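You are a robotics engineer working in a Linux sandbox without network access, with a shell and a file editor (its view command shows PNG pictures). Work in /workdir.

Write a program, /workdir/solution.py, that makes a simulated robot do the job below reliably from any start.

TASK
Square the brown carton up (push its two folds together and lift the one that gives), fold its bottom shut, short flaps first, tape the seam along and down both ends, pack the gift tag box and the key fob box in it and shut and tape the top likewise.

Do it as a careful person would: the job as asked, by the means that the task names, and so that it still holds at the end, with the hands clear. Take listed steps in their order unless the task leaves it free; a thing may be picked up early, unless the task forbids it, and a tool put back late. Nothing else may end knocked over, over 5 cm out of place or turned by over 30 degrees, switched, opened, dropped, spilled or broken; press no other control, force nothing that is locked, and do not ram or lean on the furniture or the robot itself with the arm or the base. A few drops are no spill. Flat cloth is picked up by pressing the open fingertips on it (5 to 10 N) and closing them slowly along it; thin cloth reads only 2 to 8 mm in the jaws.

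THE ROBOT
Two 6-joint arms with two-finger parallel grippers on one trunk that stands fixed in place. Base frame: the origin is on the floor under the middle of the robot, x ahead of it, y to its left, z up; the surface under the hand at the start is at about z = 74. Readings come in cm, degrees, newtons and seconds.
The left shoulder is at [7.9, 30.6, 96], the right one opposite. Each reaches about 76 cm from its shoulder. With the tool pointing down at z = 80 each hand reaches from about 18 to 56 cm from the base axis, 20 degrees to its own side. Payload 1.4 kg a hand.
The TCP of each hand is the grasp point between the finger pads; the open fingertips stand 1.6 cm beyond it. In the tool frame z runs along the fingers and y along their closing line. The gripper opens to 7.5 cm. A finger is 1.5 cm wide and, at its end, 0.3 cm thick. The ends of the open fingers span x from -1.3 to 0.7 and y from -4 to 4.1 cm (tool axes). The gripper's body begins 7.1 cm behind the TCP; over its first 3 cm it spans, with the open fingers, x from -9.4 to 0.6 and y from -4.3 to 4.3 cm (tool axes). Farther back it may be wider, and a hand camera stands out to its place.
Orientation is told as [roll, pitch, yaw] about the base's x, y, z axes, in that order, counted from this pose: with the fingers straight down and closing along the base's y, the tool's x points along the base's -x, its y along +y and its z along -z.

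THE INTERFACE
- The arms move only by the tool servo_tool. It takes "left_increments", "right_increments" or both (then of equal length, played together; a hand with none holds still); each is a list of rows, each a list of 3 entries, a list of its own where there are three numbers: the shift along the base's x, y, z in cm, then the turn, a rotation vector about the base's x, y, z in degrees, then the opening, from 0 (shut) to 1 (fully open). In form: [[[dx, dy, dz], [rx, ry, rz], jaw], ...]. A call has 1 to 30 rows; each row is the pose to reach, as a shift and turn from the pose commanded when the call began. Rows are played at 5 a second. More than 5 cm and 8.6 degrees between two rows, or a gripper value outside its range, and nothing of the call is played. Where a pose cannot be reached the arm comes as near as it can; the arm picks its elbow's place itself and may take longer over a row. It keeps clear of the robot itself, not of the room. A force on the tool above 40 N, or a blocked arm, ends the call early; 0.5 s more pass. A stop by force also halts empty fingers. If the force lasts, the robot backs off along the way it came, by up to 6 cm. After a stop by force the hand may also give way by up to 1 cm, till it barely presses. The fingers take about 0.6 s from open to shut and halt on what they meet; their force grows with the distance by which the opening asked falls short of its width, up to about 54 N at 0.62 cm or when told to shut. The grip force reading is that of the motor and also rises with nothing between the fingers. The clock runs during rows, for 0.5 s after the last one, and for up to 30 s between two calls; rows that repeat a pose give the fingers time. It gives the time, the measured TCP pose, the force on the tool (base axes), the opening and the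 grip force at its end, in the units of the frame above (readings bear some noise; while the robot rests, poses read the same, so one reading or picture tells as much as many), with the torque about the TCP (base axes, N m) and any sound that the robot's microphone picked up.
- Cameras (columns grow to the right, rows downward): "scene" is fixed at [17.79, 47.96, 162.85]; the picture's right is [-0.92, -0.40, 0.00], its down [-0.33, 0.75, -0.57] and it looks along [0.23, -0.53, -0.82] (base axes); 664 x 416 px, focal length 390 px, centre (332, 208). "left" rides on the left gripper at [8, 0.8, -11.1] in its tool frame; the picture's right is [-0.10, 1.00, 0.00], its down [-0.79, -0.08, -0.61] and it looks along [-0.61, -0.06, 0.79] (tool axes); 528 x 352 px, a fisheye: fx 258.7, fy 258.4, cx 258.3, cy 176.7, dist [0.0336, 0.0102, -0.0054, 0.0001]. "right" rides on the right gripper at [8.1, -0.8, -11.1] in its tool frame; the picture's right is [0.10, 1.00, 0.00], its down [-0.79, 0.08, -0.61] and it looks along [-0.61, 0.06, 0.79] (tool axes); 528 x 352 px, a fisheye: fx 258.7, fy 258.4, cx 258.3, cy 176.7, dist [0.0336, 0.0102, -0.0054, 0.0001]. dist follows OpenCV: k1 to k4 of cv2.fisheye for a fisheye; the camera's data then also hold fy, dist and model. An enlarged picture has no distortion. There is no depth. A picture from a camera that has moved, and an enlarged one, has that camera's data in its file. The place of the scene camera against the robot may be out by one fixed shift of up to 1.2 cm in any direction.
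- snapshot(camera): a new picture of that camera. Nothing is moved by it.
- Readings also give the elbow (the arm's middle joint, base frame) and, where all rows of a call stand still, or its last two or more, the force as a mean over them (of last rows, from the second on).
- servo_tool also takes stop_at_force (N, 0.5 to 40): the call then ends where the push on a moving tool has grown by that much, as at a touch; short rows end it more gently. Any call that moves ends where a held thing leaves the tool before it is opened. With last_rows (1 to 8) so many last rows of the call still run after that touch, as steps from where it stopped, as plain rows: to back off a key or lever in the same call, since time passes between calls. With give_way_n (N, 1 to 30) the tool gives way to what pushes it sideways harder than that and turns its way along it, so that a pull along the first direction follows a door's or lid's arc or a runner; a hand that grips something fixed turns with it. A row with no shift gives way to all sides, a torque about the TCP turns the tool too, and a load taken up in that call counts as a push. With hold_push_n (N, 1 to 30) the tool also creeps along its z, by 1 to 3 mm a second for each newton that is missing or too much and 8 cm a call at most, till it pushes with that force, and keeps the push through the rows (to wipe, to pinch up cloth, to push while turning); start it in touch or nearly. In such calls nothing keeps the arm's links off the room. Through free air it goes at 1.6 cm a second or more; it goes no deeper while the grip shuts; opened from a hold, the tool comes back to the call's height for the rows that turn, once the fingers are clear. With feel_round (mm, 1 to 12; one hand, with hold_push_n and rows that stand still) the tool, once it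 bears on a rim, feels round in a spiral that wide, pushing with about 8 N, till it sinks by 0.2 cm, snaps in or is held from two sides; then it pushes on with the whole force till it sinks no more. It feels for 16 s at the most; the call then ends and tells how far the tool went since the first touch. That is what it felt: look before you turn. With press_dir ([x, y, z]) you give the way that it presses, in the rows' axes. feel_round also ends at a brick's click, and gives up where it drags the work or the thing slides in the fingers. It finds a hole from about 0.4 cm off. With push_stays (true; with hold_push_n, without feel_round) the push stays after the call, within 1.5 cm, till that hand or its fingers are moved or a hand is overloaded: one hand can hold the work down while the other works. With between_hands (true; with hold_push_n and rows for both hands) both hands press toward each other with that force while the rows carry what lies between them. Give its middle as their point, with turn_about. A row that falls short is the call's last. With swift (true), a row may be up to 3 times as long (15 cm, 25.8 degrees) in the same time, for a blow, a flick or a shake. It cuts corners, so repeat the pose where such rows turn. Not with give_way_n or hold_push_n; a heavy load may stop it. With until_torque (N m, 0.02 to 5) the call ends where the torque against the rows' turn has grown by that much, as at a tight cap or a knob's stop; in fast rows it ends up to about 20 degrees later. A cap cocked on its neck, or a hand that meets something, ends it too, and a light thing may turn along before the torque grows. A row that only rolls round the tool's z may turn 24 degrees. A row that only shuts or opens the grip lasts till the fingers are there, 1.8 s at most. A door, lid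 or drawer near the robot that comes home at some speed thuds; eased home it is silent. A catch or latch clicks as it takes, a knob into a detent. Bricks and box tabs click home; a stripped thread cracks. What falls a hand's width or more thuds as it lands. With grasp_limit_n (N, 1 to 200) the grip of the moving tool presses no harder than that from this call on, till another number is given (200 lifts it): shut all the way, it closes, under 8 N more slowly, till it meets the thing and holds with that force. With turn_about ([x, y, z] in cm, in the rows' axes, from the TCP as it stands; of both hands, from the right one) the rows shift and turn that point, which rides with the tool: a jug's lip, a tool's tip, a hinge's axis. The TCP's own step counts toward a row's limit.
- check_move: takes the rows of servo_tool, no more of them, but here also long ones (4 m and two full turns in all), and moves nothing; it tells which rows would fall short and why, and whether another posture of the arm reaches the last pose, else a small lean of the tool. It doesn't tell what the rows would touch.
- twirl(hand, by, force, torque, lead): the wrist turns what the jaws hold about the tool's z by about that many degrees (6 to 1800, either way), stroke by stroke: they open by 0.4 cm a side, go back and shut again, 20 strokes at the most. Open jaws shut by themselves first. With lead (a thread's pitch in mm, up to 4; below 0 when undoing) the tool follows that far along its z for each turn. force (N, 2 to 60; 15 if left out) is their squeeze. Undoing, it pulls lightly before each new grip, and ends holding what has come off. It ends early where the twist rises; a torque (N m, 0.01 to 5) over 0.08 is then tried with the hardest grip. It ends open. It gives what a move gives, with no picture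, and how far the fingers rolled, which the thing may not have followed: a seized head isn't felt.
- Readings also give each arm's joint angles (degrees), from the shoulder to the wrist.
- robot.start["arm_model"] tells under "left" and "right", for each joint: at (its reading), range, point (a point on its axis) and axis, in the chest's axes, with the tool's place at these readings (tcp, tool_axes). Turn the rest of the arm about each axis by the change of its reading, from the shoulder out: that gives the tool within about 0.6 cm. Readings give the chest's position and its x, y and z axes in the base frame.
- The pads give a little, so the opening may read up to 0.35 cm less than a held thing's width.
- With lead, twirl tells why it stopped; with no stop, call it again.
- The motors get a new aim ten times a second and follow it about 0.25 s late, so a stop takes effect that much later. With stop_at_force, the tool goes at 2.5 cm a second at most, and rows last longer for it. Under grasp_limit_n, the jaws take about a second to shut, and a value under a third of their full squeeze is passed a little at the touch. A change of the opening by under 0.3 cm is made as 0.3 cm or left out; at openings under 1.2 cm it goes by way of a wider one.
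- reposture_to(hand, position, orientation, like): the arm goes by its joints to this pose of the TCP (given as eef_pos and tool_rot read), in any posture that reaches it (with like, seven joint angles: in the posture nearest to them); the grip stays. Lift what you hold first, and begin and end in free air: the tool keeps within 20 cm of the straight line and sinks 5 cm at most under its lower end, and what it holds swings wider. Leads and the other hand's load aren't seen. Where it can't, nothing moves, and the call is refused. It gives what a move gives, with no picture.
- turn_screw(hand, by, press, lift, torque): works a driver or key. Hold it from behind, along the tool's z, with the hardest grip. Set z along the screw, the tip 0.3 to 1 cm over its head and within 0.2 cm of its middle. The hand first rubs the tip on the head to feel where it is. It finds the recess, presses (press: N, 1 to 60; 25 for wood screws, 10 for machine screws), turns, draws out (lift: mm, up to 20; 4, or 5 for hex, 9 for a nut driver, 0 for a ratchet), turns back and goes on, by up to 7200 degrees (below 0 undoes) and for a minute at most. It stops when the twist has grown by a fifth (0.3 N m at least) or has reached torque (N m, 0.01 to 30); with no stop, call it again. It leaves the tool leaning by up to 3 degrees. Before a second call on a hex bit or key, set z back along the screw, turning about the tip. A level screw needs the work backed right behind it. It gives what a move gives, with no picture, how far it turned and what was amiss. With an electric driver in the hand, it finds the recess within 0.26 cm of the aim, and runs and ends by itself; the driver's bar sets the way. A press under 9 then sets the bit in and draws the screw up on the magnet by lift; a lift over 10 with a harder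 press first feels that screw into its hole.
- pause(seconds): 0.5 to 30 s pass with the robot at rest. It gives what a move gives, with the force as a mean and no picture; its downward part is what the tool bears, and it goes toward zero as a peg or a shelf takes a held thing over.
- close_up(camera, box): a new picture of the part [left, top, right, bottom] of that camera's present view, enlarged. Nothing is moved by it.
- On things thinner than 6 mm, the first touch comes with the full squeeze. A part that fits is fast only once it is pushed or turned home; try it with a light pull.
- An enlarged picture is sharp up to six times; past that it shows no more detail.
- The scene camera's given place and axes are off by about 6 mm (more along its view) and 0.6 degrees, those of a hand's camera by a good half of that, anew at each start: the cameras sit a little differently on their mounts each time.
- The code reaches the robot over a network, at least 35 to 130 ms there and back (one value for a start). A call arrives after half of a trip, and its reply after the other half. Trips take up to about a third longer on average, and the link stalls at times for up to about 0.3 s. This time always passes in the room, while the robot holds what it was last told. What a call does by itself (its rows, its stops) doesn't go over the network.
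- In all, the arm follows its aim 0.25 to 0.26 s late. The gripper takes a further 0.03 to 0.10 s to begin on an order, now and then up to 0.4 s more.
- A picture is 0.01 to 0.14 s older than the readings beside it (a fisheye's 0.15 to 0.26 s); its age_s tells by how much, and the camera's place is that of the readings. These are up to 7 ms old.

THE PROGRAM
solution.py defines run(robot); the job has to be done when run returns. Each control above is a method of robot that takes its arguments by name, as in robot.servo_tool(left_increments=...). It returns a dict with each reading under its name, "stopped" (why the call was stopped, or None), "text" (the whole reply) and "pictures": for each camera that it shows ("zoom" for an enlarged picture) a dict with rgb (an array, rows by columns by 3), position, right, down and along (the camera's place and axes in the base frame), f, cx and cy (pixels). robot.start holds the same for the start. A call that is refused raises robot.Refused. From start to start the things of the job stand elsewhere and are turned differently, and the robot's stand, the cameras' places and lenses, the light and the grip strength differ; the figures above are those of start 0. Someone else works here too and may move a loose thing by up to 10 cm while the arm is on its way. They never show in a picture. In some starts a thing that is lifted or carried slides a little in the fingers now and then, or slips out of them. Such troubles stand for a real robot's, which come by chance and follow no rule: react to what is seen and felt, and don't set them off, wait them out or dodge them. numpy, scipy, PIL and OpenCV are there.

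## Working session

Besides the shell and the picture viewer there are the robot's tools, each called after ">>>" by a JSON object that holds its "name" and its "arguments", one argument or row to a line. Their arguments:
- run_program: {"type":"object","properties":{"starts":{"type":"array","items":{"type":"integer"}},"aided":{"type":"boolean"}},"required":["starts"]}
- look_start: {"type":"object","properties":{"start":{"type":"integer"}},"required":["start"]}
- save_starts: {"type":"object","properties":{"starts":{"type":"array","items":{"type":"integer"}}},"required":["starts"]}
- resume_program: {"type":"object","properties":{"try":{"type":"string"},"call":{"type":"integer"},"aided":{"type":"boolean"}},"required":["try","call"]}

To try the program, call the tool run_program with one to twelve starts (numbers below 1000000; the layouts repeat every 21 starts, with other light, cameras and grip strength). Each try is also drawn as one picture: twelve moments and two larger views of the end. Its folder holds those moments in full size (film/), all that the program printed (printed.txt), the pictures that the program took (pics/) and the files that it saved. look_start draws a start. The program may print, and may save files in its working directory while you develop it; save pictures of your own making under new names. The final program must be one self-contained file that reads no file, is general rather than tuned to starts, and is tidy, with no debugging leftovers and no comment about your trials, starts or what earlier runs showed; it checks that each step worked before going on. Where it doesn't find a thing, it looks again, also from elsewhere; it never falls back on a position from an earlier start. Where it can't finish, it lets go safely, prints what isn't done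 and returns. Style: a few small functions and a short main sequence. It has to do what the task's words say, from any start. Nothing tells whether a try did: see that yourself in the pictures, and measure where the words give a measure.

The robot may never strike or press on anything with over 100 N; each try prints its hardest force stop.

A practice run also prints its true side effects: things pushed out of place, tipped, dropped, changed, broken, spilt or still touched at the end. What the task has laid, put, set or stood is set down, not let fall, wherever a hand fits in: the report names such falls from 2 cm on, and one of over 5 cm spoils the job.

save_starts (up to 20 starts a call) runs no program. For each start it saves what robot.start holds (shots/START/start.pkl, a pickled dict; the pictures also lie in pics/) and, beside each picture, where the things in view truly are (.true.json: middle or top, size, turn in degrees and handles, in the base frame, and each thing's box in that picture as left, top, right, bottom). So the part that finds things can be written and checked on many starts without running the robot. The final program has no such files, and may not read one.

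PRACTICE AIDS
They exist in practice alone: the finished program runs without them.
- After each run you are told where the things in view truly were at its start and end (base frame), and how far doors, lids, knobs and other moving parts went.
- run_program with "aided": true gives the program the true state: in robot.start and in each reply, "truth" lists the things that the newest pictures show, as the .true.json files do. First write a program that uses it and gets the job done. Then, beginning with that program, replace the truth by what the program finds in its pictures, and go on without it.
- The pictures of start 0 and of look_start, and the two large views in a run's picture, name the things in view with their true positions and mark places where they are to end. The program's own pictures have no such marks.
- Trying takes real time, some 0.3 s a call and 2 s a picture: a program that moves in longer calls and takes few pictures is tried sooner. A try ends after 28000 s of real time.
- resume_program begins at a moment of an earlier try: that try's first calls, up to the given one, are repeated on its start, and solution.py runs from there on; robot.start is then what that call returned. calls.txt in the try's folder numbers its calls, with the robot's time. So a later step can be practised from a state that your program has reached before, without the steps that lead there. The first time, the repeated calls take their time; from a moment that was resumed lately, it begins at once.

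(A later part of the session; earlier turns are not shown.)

View /workdir/tmp/m.png

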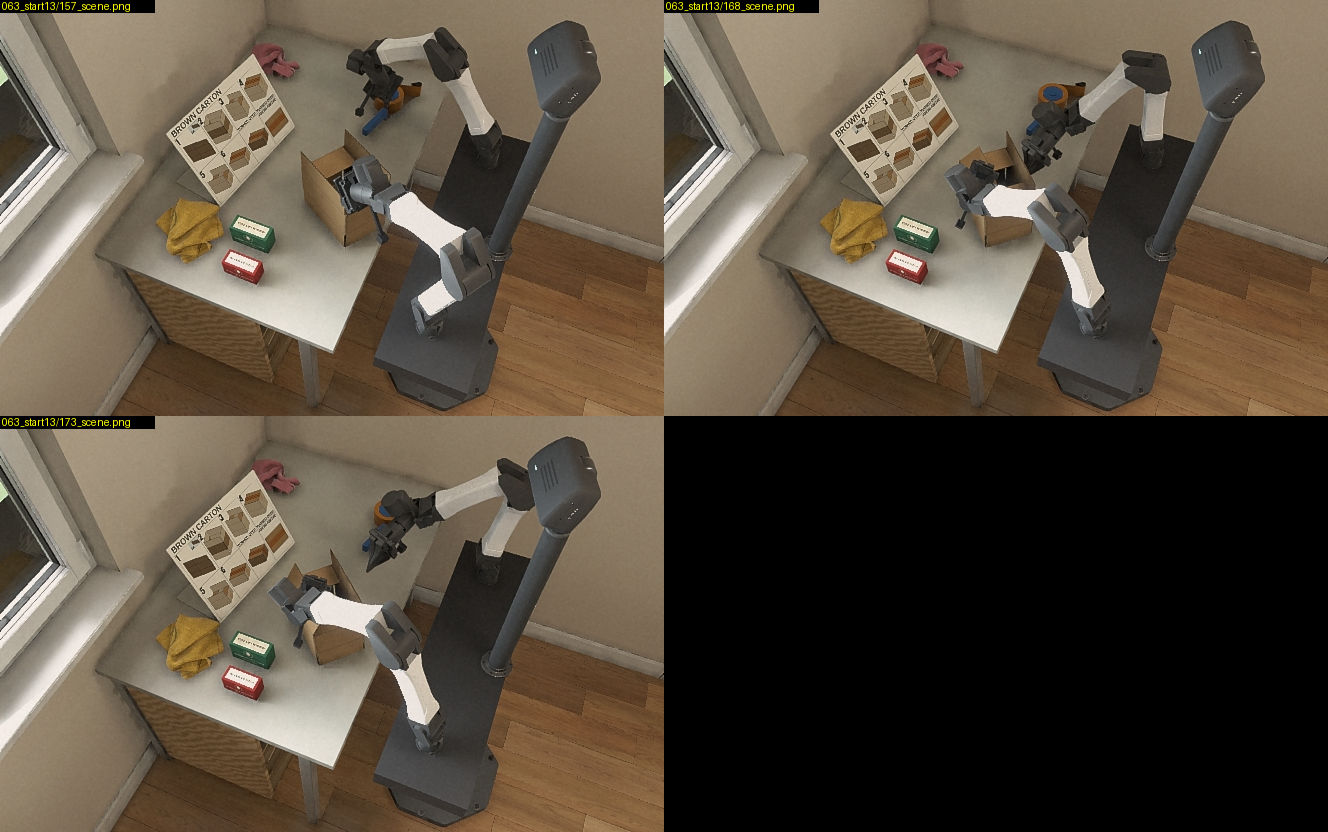

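```bash
cd /workdir && ls && wc -l src/*.py && cat mk.sh
```

```text
dry.py
exp
fit2.py
fit3.py
fitcam.py
last.sh
mk.sh
mont.py
pic.py
pics
pr.sh
runs
shots
solution.py
src
start0
td.py
tmp
  130 src/dev.py
  184 src/geo.py
  131 src/kin.py
  158 src/more.py
  603 total
#!/bin/bash
# mk.sh exp.py [run call]
cd /workdir
cat src/kin.py src/dev.py > solution.py
cat src/more.py src/geo.py >> solution.py
if [ -n "$2" ]; then python3 - "$2" "$3" >> solution.py <<'PY'
import sys,json,glob
f=glob.glob(f'/workdir/runs/{int(sys.argv[1]):03d}_*/**/state.json',recursive=True)[0]
print('STATE =',repr(json.load(open(f))[sys.argv[2]]))
PY
fi
cat "$1" >> solution.py
if [ -n "$2" ]; then python3 dry.py 2>&1 | tail -12; fi
```

```bash
cd /workdir && cat src/kin.py src/dev.py
```

```text
import numpy as np
import cv2
from scipy.spatial.transform import Rotation as Rot
np.set_printoptions(precision=2, suppress=True, linewidth=160)

DOWN = np.diag([-1.0, 1.0, -1.0])
X, Y, Z = np.eye(3)


def vec(*a):
    return np.array(a, float)


def unit(v):
    return np.asarray(v, float) / np.linalg.norm(v)


def rot(axis, deg):
    return Rot.from_rotvec(unit(axis) * np.radians(deg)).as_matrix()


def rotvec(R):
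    return Rot.from_matrix(R).as_rotvec(degrees=True)


def from_rotvec(v):
    return Rot.from_rotvec(v, degrees=True).as_matrix()


def from_rpy(rpy):
    return Rot.from_euler("xyz", rpy, degrees=True).as_matrix() @ DOWN


def to_rpy(R):
    return Rot.from_matrix(R @ DOWN.T).as_euler("xyz", degrees=True)


def tool_axes(z, x=None, y=None):
    z = unit(z)
    if x is None:
        x = np.cross(y, z)
    x = unit(x - z * (z @ x))
    return np.column_stack([x, np.cross(z, x), z])


LIMITS = np.array([[-148, 148], [-88, 118], [2, 175], [-88, 88], [-88, 88], [-118, 118]], float)


def base_of(hand):
    return vec(6, 30 if hand == "left" else -30, 96)


def joints_of(hand, reading):
    a = reading
    s = -1 if hand == "left" else 1
    return vec(s * a[0], a[1], a[3], a[4], s * (a[5] - 90), s * a[6])


def reading_of(hand, q):
    s = -1 if hand == "left" else 1
    return [s * q[0], q[1], 0.0, q[2], q[3], 90 + s * q[4], s * q[5]]


def fk(hand, q):
    R = rot(Z, q[0]); p = base_of(hand) + R @ vec(2, 0, 0); pts = [p]
    R = R @ rot(Y, q[1]); p = p + R @ vec(0, 0, 26.4); pts.append(p)
    R = R @ rot(Y, q[2] - 90); p = p + R @ vec(24.5, 0, 6); pts.append(p)
    R = R @ rot(Y, q[3]); p = p + R @ vec(7.4, 0, 0); pts.append(p)
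    R = R @ rot(Z, -q[4]) @ rot(X, q[5]) @ np.array([[0, 0, 1], [0, 1, 0], [-1, 0, 0.]])
    p = p + R @ vec(4.4, 0, 16.63); pts.append(p)
    return p, R, np.array(pts)


def ik(hand, p, R):
    """Joint angles for a tool pose, or None when it is out of the arm's length."""
    w = p - R @ vec(4.4, 0, 16.63) - base_of(hand)
    q1 = np.degrees(np.arctan2(w[1], w[0]))
    A = rot(Z, -q1)
    z, w = A @ R[:, 2], A @ w
    q5 = -np.degrees(np.arcsin(np.clip(z[1], -1, 1)))
    pitch = np.degrees(np.arctan2(-z[2], z[0]))
    B = rot(Y, pitch) @ rot(Z, -q5)
    y = B.T @ A @ R[:, 1]
    q6 = np.degrees(np.arctan2(y[2], y[1]))
    j = w - rot(Y, pitch) @ vec(7.4, 0, 0) - vec(2, 0, 0)
    d, a, b = np.hypot(j[0], j[2]), 26.4, np.hypot(24.5, 6)
    if not abs(a - b) < d < a + b:
        return None
    q2 = np.degrees(np.arctan2(j[0], j[2]) - np.arccos((a * a + d * d - b * b) / (2 * a * d)))
    q3 = np.degrees(np.pi - np.arccos((a * a + b * b - d * d) / (2 * a * b)) + np.arctan2(6, 24.5))
    q4 = (pitch - q2 - q3 + 90 + 180) % 360 - 180
    return vec(q1, q2, q3, q4, q5, q6)


def margin(hand, p, R):
    q = ik(hand, p, R)
    if q is None:
        return -99.0
    return float(min((q - LIMITS[:, 0]).min(), (LIMITS[:, 1] - q).min(), q[2] - 13.8 - 10))


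def project(cam, pts):
    d = np.asarray(pts, float) - cam["position"]
    x, y, z = d @ cam["right"], d @ cam["down"], d @ cam["along"]
    if cam.get("model") == "fisheye":
        r = np.hypot(x, y) + 1e-9
        t = np.arctan2(r, z)
        k = cam["dist"]
        s = t * (1 + t**2 * (k[0] + t**2 * (k[1] + t**2 * (k[2] + t**2 * k[3])))) / r
    else:
        s = 1 / np.maximum(z, 1e-3)
    return np.stack([cam["cx"] + cam["f"] * x * s, cam["cy"] + cam.get("fy", cam["f"]) * y * s], -1)


def rays(cam, px):
    px = np.asarray(px, float)
    x, y = (px[..., 0] - cam["cx"]) / cam["f"], (px[..., 1] - cam["cy"]) / cam.get("fy", cam["f"])
    z = np.ones_like(x)
    if cam.get("model") == "fisheye":
        r = np.hypot(x, y) + 1e-9
        k, t = cam["dist"], r
        for _ in range(8):
            t = r / (1 + t**2 * (k[0] + t**2 * (k[1] + t**2 * (k[2] + t**2 * k[3]))))
        x, y, z = x * np.sin(t) / r, y * np.sin(t) / r, np.cos(t)
    d = x[..., None] * cam["right"] + y[..., None] * cam["down"] + z[..., None] * cam["along"]
    return d / np.linalg.norm(d, axis=-1, keepdims=True)


def on_plane(cam, px, height):
    d = rays(cam, px)
    return cam["position"] + d * ((height - cam["position"][2]) / d[..., 2])[..., None]


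class Dev:
    def __init__(self, robot):
        self.robot = robot
        self.n = 0
        self.take(robot.start)
        self.cmd = {h: (self.p[h].copy(), self.R[h].copy()) for h in ("left", "right")}
        self.jaw = {h: (1.0 if self.r[h + "_finger_gap"] > 7.3 else 0.0) for h in ("left", "right")}
        self.mem = {}
        self.log = {}
        if "STATE" in globals():
            self.n = STATE["n"]
            self.cmd = {h: (np.array(v[0]), np.array(v[1])) for h, v in STATE["cmd"].items()}
            self.jaw = STATE["jaw"]
            self.mem = STATE["mem"]
            self.truth = {**STATE["truth"], **getattr(self, "truth", {})}

    def save(self):
        import json
        self.log[self.n] = json.loads(json.dumps({"n": self.n, "cmd": self.cmd, "jaw": self.jaw, "mem": self.mem, "truth": getattr(self, "truth", {}),
              "p": self.p, "R": self.R}, default=lambda a: a.tolist()))
        json.dump(self.log, open("state.json", "w"))

    def take(self, r):
        if "left_eef_pos" in r:
            self.r = r
            self.p = {h: np.array(r[h + "_eef_pos"], float) for h in ("left", "right")}
            self.R = {h: from_rpy(r[h + "_tool_rot"]) for h in ("left", "right")}
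        if r.get("truth"):
            self.seen = {t["name"]: t for t in r["truth"]}
            self.truth = {**getattr(self, "truth", {}), **self.seen}
        return r

    def call(self, name, **kw):
        self.n += 1
        r = self.take(getattr(self.robot, name)(**kw))
        self.save()
        return r

    def show(self, tag, hands=("left", "right")):
        for h in hands:
            r = self.r
            print(f"[{self.n}] {tag} {h[0]} p", self.p[h], "rpy", to_rpy(self.R[h]), "err", self.p[h] - self.cmd[h][0], rotvec(self.R[h] @ self.cmd[h][1].T).round(1),
                  "F", r[h + "_force"], "T", r[h + "_ft_torque"], "gap", r[h + "_finger_gap"], r[h + "_grip_force"], r["stopped"] or "")

    def path(self, ways, step=2.0, turn=6.0, tag=None, hold=0, **kw):
        """ways: {hand: [(p, R, jaw), ...]}; all lists equally long."""
        hands = list(ways)
        rows = {h: [] for h in hands}
        cur = {h: (*self.cmd[h], self.jaw[h]) for h in hands}
        for k in range(len(ways[hands[0]])):
            nxt = {}
            for h in hands:
                w = list(ways[h][k]) + [None] * 2
                nxt[h] = tuple(cur[h][i] if w[i] is None else w[i] for i in range(3))
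            n = max(max(np.linalg.norm(nxt[h][0] - cur[h][0]) / step, np.linalg.norm(rotvec(nxt[h][1] @ cur[h][1].T)) / turn) for h in hands)
            n = max(1, int(np.ceil(n - 1e-6)))
            for h in hands:
                w = rotvec(nxt[h][1] @ cur[h][1].T)
                for i in range(1, n + 1):
                    rows[h].append((cur[h][0] + (nxt[h][0] - cur[h][0]) * i / n, from_rotvec(w * i / n) @ cur[h][1], nxt[h][2]))
            cur = nxt
        for h in hands:
            rows[h] += [rows[h][-1]] * hold
        r = None
        while rows[hands[0]]:
            args = {}
            m = 0
            while m < min(30, len(rows[hands[0]])) and all(np.linalg.norm(rotvec(rows[h][m][1] @ self.cmd[h][1].T)) < 170 for h in hands):
                m += 1
            for h in hands:
                p0, R0 = self.cmd[h]
                part, rows[h] = rows[h][:m], rows[h][m:]
                args[h + "_increments"] = [[(p - p0).tolist(), rotvec(R @ R0.T).tolist(), float(j)] for p, R, j in part]
                self.cmd[h], self.jaw[h] = (part[-1][0].copy(), part[-1][1].copy()), part[-1][2]
            r = self.call("servo_tool", **args, **kw)
            if "short" in r["text"].split("truth")[0]:
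                print("SHORT", self.n, [l for l in r["text"].split("\n") if "short" in l][:2])
                raise SystemExit
            if r["stopped"]:
                for h in hands:
                    self.cmd[h] = (self.p[h].copy(), self.R[h].copy())
                self.save()
                break
        if tag:
            self.show(tag, hands)
        return r

    def go(self, h, p=None, R=None, jaw=None, **kw):
        return self.path({h: [(None if p is None else np.array(p, float), R, jaw)]}, **kw)

    def rel(self, h, d, w=None, jaw=None, **kw):
        return self.go(h, self.cmd[h][0] + np.array(d, float), None if w is None else from_rotvec(w) @ self.cmd[h][1], jaw, **kw)

    def snap(self, cam="scene"):
        return self.call("snapshot", camera=cam)["pictures"][cam]

    def zoom(self, cam, box):
        return self.call("close_up", camera=cam, box=[int(b) for b in box])["pictures"]["zoom"]

    def zoom_at(self, pts, cam, name="scene", pad=5):
        px = project(cam, np.array(pts, float))
        lo, hi = px.min(0) - pad, px.max(0) + pad
        H, W = cam["rgb"].shape[:2]
        return self.zoom(name, [max(0, lo[0]), max(0, lo[1]), min(W, hi[0]), min(H, hi[1])])

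    def tell(self, *keys):
        for n, t in self.seen.items():
            if not keys or any(k in n for k in keys):
                print("     ", n.replace("brown carton", "C"), {k: v for k, v in t.items() if k in ("centre", "top", "yaw", "tilt", "now", "pivot", "axis", "handles", "foot_top_z") or k not in ("name", "size", "moves", "shut_open", "box")})


def cube(c, r):
    r = np.ones(3) * r
    return [np.array(c) + r * vec(a, b, d) for a in (-1, 1) for b in (-1, 1) for d in (-1, 1)]


def aim(az, tilt, roll=0.0):
    """Tool tilted from straight down toward azimuth az, then rolled about its own z."""
    return rot(Z, az) @ rot(Y, -tilt) @ DOWN @ rot(Z, roll)


def tcp_for(tip, R):
    return np.array(tip, float) - R @ vec(-0.3, 0, 1.6)


def angles(d):
    return {"".join(w[0] for w in n.split()[2:]).upper(): t["now"] for n, t in sorted(d.seen.items()) if "now" in t}
```

```bash
cd /workdir && cat src/more.py src/geo.py
```

```text
CAL = {6: {"right": [0.07, -0.53, 0.57, -1.58, 0.18, 1.87], "left": [-0.1, 0.6, 0.2, 1.0, -2.2, -0.9]},
       13: {"right": [-0.7, 0.2, -0.14, 0.4, -1.25, 0.8], "left": [1.4, 1.3, -0.46, 1.7, 2.35, 1.3]}}
SID = 6


def to_read(h, p, R):
    q = ik(h, np.array(p, float), R)
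    assert q is not None, ("unreachable", h, p, to_rpy(R))
    assert margin(h, np.array(p, float), R) > 0, ("limit", h, p, q)
    return fk(h, q - CAL[SID][h])[:2]


def to_true(h, p, R):
    return fk(h, ik(h, np.array(p, float), R) + CAL[SID][h])[:2]


def tgo(d, h, p, R, jaw=None, **kw):
    return d.go(h, *to_read(h, p, R), jaw, **kw)


def tpath(d, ways, **kw):
    return d.path({h: [(*to_read(h, w[0], w[1]), w[2] if len(w) > 2 else None) for w in ws] for h, ws in ways.items()}, **kw)


def touch(d, h, direction=-Z, depth=3.0, step=0.4, lag=0.45):
    for k in range(int(depth / step)):
        d.rel(h, np.array(direction) * step, step=0.2)
        e = (d.cmd[h][0] - d.p[h]) @ direction
        if e > lag:
            break
    return d.p[h].copy()


def look_pose(target, az, elev, dist, h="left"):
    """Tool pose whose camera looks at target from that direction."""
    along = rot(Z, az) @ rot(Y, elev) @ X
    R = aim(az, 90 - elev - 37.6)
    return np.array(target, float) - along * dist - R @ vec(8, 0, -11.1), R


ROLLER = vec(23.55, -3.35, 0)


def gun_axes(u, alpha):
    a = np.radians(alpha)
    xg, yg = -np.cos(a) * u - np.sin(a) * Z, -np.sin(a) * u + np.cos(a) * Z
    return np.column_stack([xg, yg, np.cross(xg, yg)])


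def gun_tool(roller, G, grasp):
    gp, gR = grasp
    return np.array(roller, float) + G @ (np.array(gp) - ROLLER), G @ np.array(gR)


def qerr(d, h):
    return ik(h, *d.cmd[h]) - ik(h, d.p[h], d.R[h])


def jac(h, q, point):
    p, R, P = fk(h, q)
    a = rot(Z, q[0]) @ Y
    a5 = -(rot(Z, q[0]) @ rot(Y, q[1] + q[2] - 90 + q[3]) @ Z)
    axes = [Z, a, a, a, a5, R[:, 2]]
    org = [base_of(h), P[0], P[1], P[2], P[3], P[3]]
    return np.array([np.cross(x, point - o) for x, o in zip(axes, org)]) / 100, np.array(axes)


K = vec(80, 80, 80, 10, 10, 10)
GUN_COM, GUN_W = vec(11, 1.2, 0), 4.3


def loaded(h, p, R, loads):
    """Command pose such that the hand sits at true p, R under the loads [(point, force)]."""
    q = ik(h, np.array(p, float), R)
    assert q is not None, ("unreachable", h, p, to_rpy(R))
    tau = sum(jac(h, q, pt)[0] @ np.array(f, float) for pt, f in loads)
    qc = q - CAL[SID][h] - np.degrees(tau / K)
    assert np.all(qc > LIMITS[:, 0]) and np.all(qc < LIMITS[:, 1]), ("limit", qc)
    return fk(h, qc)[:2]


def gun_cmd(d, roller, G, push=(0, 0, 0)):
    p, R = gun_tool(roller, G, d.mem["grasp"])
    roller = np.array(roller, float)
    return loaded("right", p, R, [(roller + G @ (GUN_COM - ROLLER), -Z * GUN_W), (roller, -np.array(push, float))])


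def gun_now(d):
    gp, gR = map(np.array, d.mem["grasp"])
    p, R = to_true("right", d.p["right"], d.R["right"])
    G = R @ gR.T
    roller = p + G @ (ROLLER - gp)
    q = ik("right", p, R)
    tau = -np.radians(qerr(d, "right")) * K - jac("right", q, roller + G @ (GUN_COM - ROLLER))[0] @ (-Z * GUN_W)
    W = 1 / vec(.5, .6, .5, .08, .08, .06)
    F = np.linalg.lstsq(jac("right", q, roller)[0] * W[:, None], tau * W, rcond=None)[0]
    return roller, G, F


def gun_show(d, tag):
    roller, G, F = gun_now(d)
    print(f"[{d.n}] {tag} roller", roller.round(1), "alpha", round(np.degrees(np.arctan2(-G[2, 0], G[2, 1])), 1), "axis", G[:, 2].round(2), "Fext", F.round(1), d.r["right_finger_gap"], d.r["stopped"] or "",
          [l for l in d.r["text"].split("\n") if "sound" in l or "hear" in l] or "")


TIP = vec(-0.3, 0, 1.6)


OFF = {"left": TIP, "right": TIP}


def tip_cmd(h, tip, R, push=(0, 0, 0), jaw=None):
    return (*loaded(h, np.array(tip, float) - R @ OFF[h], R, [(np.array(tip, float), -np.array(push, float))]), jaw)


def tip_now(d, h):
    p, R = to_true(h, d.p[h], d.R[h])
    tip = p + R @ OFF[h]
    q = ik(h, p, R)
    W = 1 / vec(.5, .6, .5, .08, .08, .06)
    F = np.linalg.lstsq(jac(h, q, tip)[0] * W[:, None], -np.radians(qerr(d, h)) * K * W, rcond=None)[0]
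    return tip, R, F


def tips(d, tag, hands=("left", "right")):
    print(f"[{d.n}] {tag}", *[f"{h[0]} {tip_now(d, h)[0].round(1)} F {tip_now(d, h)[2].round(0)}" for h in hands], d.r["stopped"] or "", "".join(l for l in d.r["text"].split("\n") if "sound" in l or "hear" in l))


def scene_of(d):
    sc = {k: np.array(v) for k, v in d.mem["sc"].items()}; sc["rgb"] = np.zeros((416, 664, 3))
    return sc


def body(d):
    t = d.truth["brown carton"]
    return {k: t[k] for k in ("centre", "yaw", "tilt")}



def settle(d, goals, n=4, tol=0.04):
    """goals: {hand: (tip, R)}; nudges the command until the measured tip is there."""
    off = {h: np.zeros(3) for h in goals}
    for k in range(n):
        d.path({h: [tip_cmd(h, g[0] + off[h], g[1])] for h, g in goals.items()}, step=0.5, hold=1)
        e = {h: g[0] - tip_now(d, h)[0] for h, g in goals.items()}
        if max(abs(x[2]) for x in e.values()) < tol: break
        for h in goals: off[h] += e[h] * 0.9
    return off


def glide(d, goals, **kw):
    """Joint-space move to the command poses {hand: (p, R, jaw)}."""
    ways = {}
    for h, g in goals.items():
        q0, q1 = ik(h, *d.cmd[h]), ik(h, g[0], g[1])
        ways[h] = [(*fk(h, q0 + (q1 - q0) * t)[:2], g[2] if len(g) > 2 else None) for t in np.linspace(0, 1, 7)[1:]]
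    return d.path(ways, **{"step": 3, "turn": 8, **kw})


def hand_points(jaw=0.0):
    """Surface points of the gripper in the tool frame: (fingers, rest)."""
    zs, xs, ys = [1.6, -0.8, -2, -3.4, -4.7, -5.6, -6.6], [-0.7, -2.8, -3.8, -5, -7, -9.5, -9.5], [.25, .6, 1, 1.6, 2.2, 2.6, 2.6]
    fing = []
    for z in np.arange(1.6, -6.7, -0.5):
        x0, t = np.interp(-z, -np.array(zs), xs), np.interp(-z, -np.array(zs), ys)
        for x in np.linspace(x0, 0.65, int((0.65 - x0) / 0.6) + 2):
            for y in (0, t):
                fing += [(x, s * (3.75 * jaw + y), z) for s in (-1, 1)]
    rest = [(x, y, z) for x in np.linspace(-9.5, .6, 15) for y in np.linspace(-4.3, 4.3, 13) for z in (-7, -8.2, -9.4) if abs(y) > 4 or x < -9 or x > .5 or z == -7]
    rest += [(-4.4 + r * np.cos(a), r * np.sin(a), z) for a in np.arange(0, 6.28, .3) for z in np.arange(-10, -22.1, -.8) for r in [2.9 if z > -15 else 3.6]]
    rest += [(x, 0, -12.5) for x in np.arange(-1, 8, .5)] + [(8.5 + a, b, -12.5 + c) for a, c in ((1.6, 0), (-1.6, 0), (0, 1.6), (0, -1.6), (.8, .8), (.8, -.8)) for b in (-1.9, 0, 1.9)]
    return np.array(fing), np.array(rest)


T = 0.35


def carton_panels(c, A, theta=90, flaps=None):
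    """c: front wall's middle; A: columns u (along the front wall), w (toward the top), n (into the carton). Boxes (name, centre, axes, half)."""
    flaps = flaps or {}
    u, w, n = A.T
    t = np.radians(theta)
    s = u * np.cos(t) + n * np.sin(t)
    L = c - 11 * u + n * T / 2
    out = []
    for name, a, e, ln, hh, inward in (("F", L, u, 22, 5.05, n), ("R", L + 22 * u, s, 15, 4.7, np.cross(s, w)), ("B", L + 15 * s, u, 22, 5.05, -n), ("L", L, s, 15, 4.7, -np.cross(s, w))):
        mid = a + e * ln / 2 - inward * T / 2
        out.append((name, mid, np.column_stack([e, w, inward]), vec(ln / 2, hh, T / 2)))
        for end, sg in (("B", -1), ("T", 1)):
            f = np.radians(flaps.get(name + end + "F", 0))
            dd = sg * w * np.cos(f) + inward * np.sin(f)
            out.append((name + end + "F", mid + sg * w * hh + dd * 3.8, np.column_stack([e, dd, np.cross(e, dd)]), vec(ln / 2 - .3, 3.8, T / 2)))
    return out


def box_dist(P, box):
    q = np.abs((P - box[1]) @ box[2]) - box[3]


def clearance(p, R, jaw, boxes, skip_tip=1.0):
    fing, rest = hand_points(jaw)
    out = {}
    for part, P in (("fing", fing[fing[:, 2] < 1.6 - skip_tip]), ("body", rest)):
        P = P @ R.T + p
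        dd = [(round(float(box_dist(P, b).min()), 1), b[0]) for b in boxes] + [(round(float(P[:, 2].min() - 74), 1), "table")]
        out[part] = min(dd)
    return out


def frame_from_truth(d):
    """Front wall's middle and axes from whichever truth entries are in view."""
    t = d.truth
    C = t["brown carton"]
    return np.array(C["centre"]), C


def squeeze_pose(h, mid, Q, phi, gap=0.0, F=0.0, jaw=0.8, ang=28, cone0=30):
    """Q: frame with y to the left along the squeeze."""
    s = 1 if h == "left" else -1
    a = np.radians(ang)
    R = Q @ rot(Y, phi + cone0) @ tool_axes(vec(np.sin(a), -s * np.cos(a), 0), x=vec(np.cos(a), s * np.sin(a), 0))
    y = Q[:, 1] * s
    tip = mid + y * (11.35 + gap)
    return (*loaded(h, tip - R @ vec(-0.6, 0, 1.6), R, [(tip, y * F)]), jaw)


NAMES = {"F": "brown carton", "R": "brown carton right wall", "B": "brown carton back wall", "L": "brown carton left wall"}
for _s, _n in (("F", "front"), ("R", "right"), ("B", "back"), ("L", "left")):
    NAMES[_s + "BF"], NAMES[_s + "TF"] = f"brown carton {_n} bottom flap", f"brown carton {_n} top flap"


def true_carton(d, show=True):
    """Middle of the tube, axes (u, w, n), shear angle and flap angles from the newest truth."""
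    S = d.seen
    now = lambda k: S[NAMES[k]]["now"]
    th = [now(k) if k != "B" else 180 - now(k) for k in "LRB" if NAMES[k] in S]
    theta = th[0] if th else d.mem.get("theta", 90)
    d.mem["theta"] = theta
    flaps = {k: now(k) for k in NAMES if len(k) == 3 and NAMES[k] in S}
    B = carton_panels(np.zeros(3), np.eye(3), theta, flaps)
    mid = np.mean([b[1] for b in B if len(b[0]) == 1], 0)
    M = np.array([b[1] - mid for b in B if NAMES[b[0]] in S]); P = np.array([S[NAMES[b[0]]]["centre"] for b in B if NAMES[b[0]] in S])
    A = Rot.align_vectors(P - P.mean(0), M - M.mean(0))[0].as_matrix()
    c = P.mean(0) - A @ M.mean(0)
    if show:
        print(f"   [{d.n}] carton", c.round(1), "u", A[:, 0], "w", A[:, 1], "th", theta, {k: v for k, v in flaps.items() if abs(v) > 2}, "res", np.abs(M @ A.T + c - P).max().round(2), len(P))
    return c, A, theta, flaps


def square_up(d):
    t = d.truth["brown carton inside"]; u = rot(Z, t["yaw"]) @ X; v = np.cross(Z, u)
    c = np.array(t["top"]) + v * 4.45; c[2] = 74.3
    TL = TR = 35
    base = rot(Z, t["yaw"] + 90) @ aim(0, 0)
    RL, RR = rot(v, -TL) @ base, rot(v, TR) @ base
    L = c - u * 11.0; H = c + u * 11.0
    d.path({"left": [tip_cmd("left", L - u * 1.5 + Z * 14, RL, jaw=0), tip_cmd("left", L - u * 1.5 + Z * 1.5, RL)],
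            "right": [tip_cmd("right", H + u * 15.5 + Z * 6, RR, jaw=0), tip_cmd("right", H + u * 16.5 + Z * 1.5, RR)]})
    d.path({"left": [tip_cmd("left", L - u * 1.5, RL), tip_cmd("left", L - u * 1.5, RL, [0, 0, -5])],
            "right": [tip_cmd("right", H + u * 16.5, RR), tip_cmd("right", H + u * 16.5, RR, [0, 0, -5])]}, step=0.5); tips(d, "table")
    L[2], H[2] = tip_now(d, "left")[0][2], tip_now(d, "right")[0][2] + 0.75
    d.path({"left": [tip_cmd("left", L - u * 1.5 + Z * .4, RL)], "right": [tip_cmd("right", H + u * 16.5 + Z * .4, RR)]}, step=0.5)
    off = settle(d, {"left": (L - u * 1 + Z * 0.05, RL), "right": (H + u * 16, RR)})
    d.path({"left": [tip_cmd("left", L + u * 0.6 + off["left"], RL, -Z)], "right": [tip_cmd("right", H + u * 14.4 + off["right"], RR)]}, step=0.3); tips(d, f"in")
    L, H = tip_now(d, "left")[0], tip_now(d, "right")[0] - u * 15
    def way(t, F, tl=TL, tr=TR, r=15):
        a = np.radians(t)
        p = H + u * (r * np.cos(a)) + Z * r * np.sin(a)
        n = unit(p - L)
        return tip_cmd("left", L, rot(v, -tl) @ base, n * F - Z * 2), tip_cmd("right", p, rot(v, tr) @ base, -n * F)
    def at(*ws):
        ws = [way(*w) for w in ws]
        d.path({"left": [w[0] for w in ws], "right": [w[1] for w in ws]}, step=0.7, turn=4); tips(d, "arc")
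        print(angles(d).get("LW"))
        return angles(d).get("LW")
    at((0, 6))
    for F in (15, 20, 26):
        if at((5, F)) > 3.5: break
    else:
        raise SystemExit
    at((8, F * .8), (12, 8, TL, TR - 4), (18, 6, TL, TR - 8), (30, 5, TL, 20), (45, 4, TL, 15), (60, 3, TL, 10), (75, 3, 40, 10), (90, 3, 45, 10))
    at(*[(t, 0, 58, 10, 14.3) for t in (90, 100, 110, 120, 130, 137)])
    at(*[(t, 0, 58, 10, 14.3) for t in (130, 120, 110, 100, 90, 80, 70)])
    d.path({"left": [(d.cmd["left"][0] - u * 3 + Z * 1, None), (d.cmd["left"][0] - u * 3 + Z * 8, None)], "right": [(d.cmd["right"][0] + u * 2, None), (d.cmd["right"][0] + u * 3, None)]})


def drag(d, goal):
    C = d.truth["brown carton"]
    c = np.array(C["centre"]); u = rot(Z, C["yaw"]) @ X
    R = aim(0, 5)
    m = c + u * 7.5; m[2] = 75.3
    d.path({"right": [tip_cmd("right", m + Z * 12, R, jaw=1), tip_cmd("right", m + Z * 1.5, R)]})
    d.path({"right": [tip_cmd("right", m, R), tip_cmd("right", m, R, [0, 0, -6])]}, step=0.5)
    m2 = m + vec(*goal, c[2]) - c
    d.path({"right": [tip_cmd("right", m2, R, unit(m2 - m) * 2.5 - Z * 6)]}, step=1); tips(d, "dragged", ["right"])
    m2 = tip_now(d, "right")[0]
    d.path({"right": [tip_cmd("right", m2, R), tip_cmd("right", m2 + Z * 6, R), tip_cmd("right", m2 + Z * 8 - Y * 15, R)]}, step=1)
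    d.snap(); print(body(d))


def shift_box(d, name, az, tilt, goal, az2, h="left"):
    b = np.array(d.truth[name]["centre"]) + Z * 1.0
    g = vec(*goal, b[2])
    R, R2 = aim(az, tilt), aim(az2, tilt)
    tpath(d, {h: [(b + Z * 10, R, 1), (b, R, 1)]})
    d.go(h, jaw=0, hold=4, grasp_limit_n=12)
    tpath(d, {h: [(b + Z * 1.5, R), (g + Z * 1.5, R2), (g + Z * .1, R2)]})
    d.go(h, jaw=1, hold=4, grasp_limit_n=200)
    tpath(d, {h: [(g + Z * 8 - X * 3, R2)]})


def gun_lying(point, yaw, lift=0.0):
    G = rot(Z, yaw)
    return vec(point[0], point[1], 76.9 + lift) + G @ ROLLER, G


def take_gun(d, point, yaw, beta, flip, gx=3.0):
    d.mem["grasp"] = (vec(gx, 0, -0.5), rot(Y, -beta) @ DOWN @ rot(Z, 180 * flip))
    p, R = gun_tool(*gun_lying(point, yaw), d.mem["grasp"])
    glide(d, {"right": (*to_read("right", p + Z * 9, R), .7)})
    tgo(d, "right", p, R, step=1)
    d.go("right", jaw=0, hold=4, tag="gun")


def lay_gun(d, point, yaw):
    d.path({"right": [gun_cmd(d, *gun_lying(point, yaw, .3))]}, step=.7)
    p, R = gun_tool(*gun_lying(point, yaw), d.mem["grasp"])
    tgo(d, "right", p, R, step=.7); d.go("right", jaw=.7, hold=4)
    tgo(d, "right", p + Z * 9, R)


def yaw_carton(d, c, yaw0, c2, yaw1, up=10.3):
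    """Left hand pinches the long flap on the side given by yaw0 (az of its outward normal)."""
    def hand(c, yaw, back=0):
        R = aim(yaw - 90, 50)
        return c + rot(Z, yaw) @ vec(7.7, 7.8, up) - R[:, 2] * back, R
    glide(d, {"left": (*to_read("left", *hand(c, yaw0, 7)), .45)}); tgo(d, "left", *hand(c, yaw0), step=1)
    d.go("left", jaw=0, hold=4)
    tpath(d, {"left": [hand(c + (c2 - c) * t + Z * 1.2, yaw0 + (yaw1 - yaw0) * t) for t in np.linspace(0, 1, 7)] + [hand(c2, yaw1)]}, step=1.2, turn=5)
    d.go("left", jaw=.45, hold=4); tgo(d, "left", *hand(c2, yaw1, 6))
```

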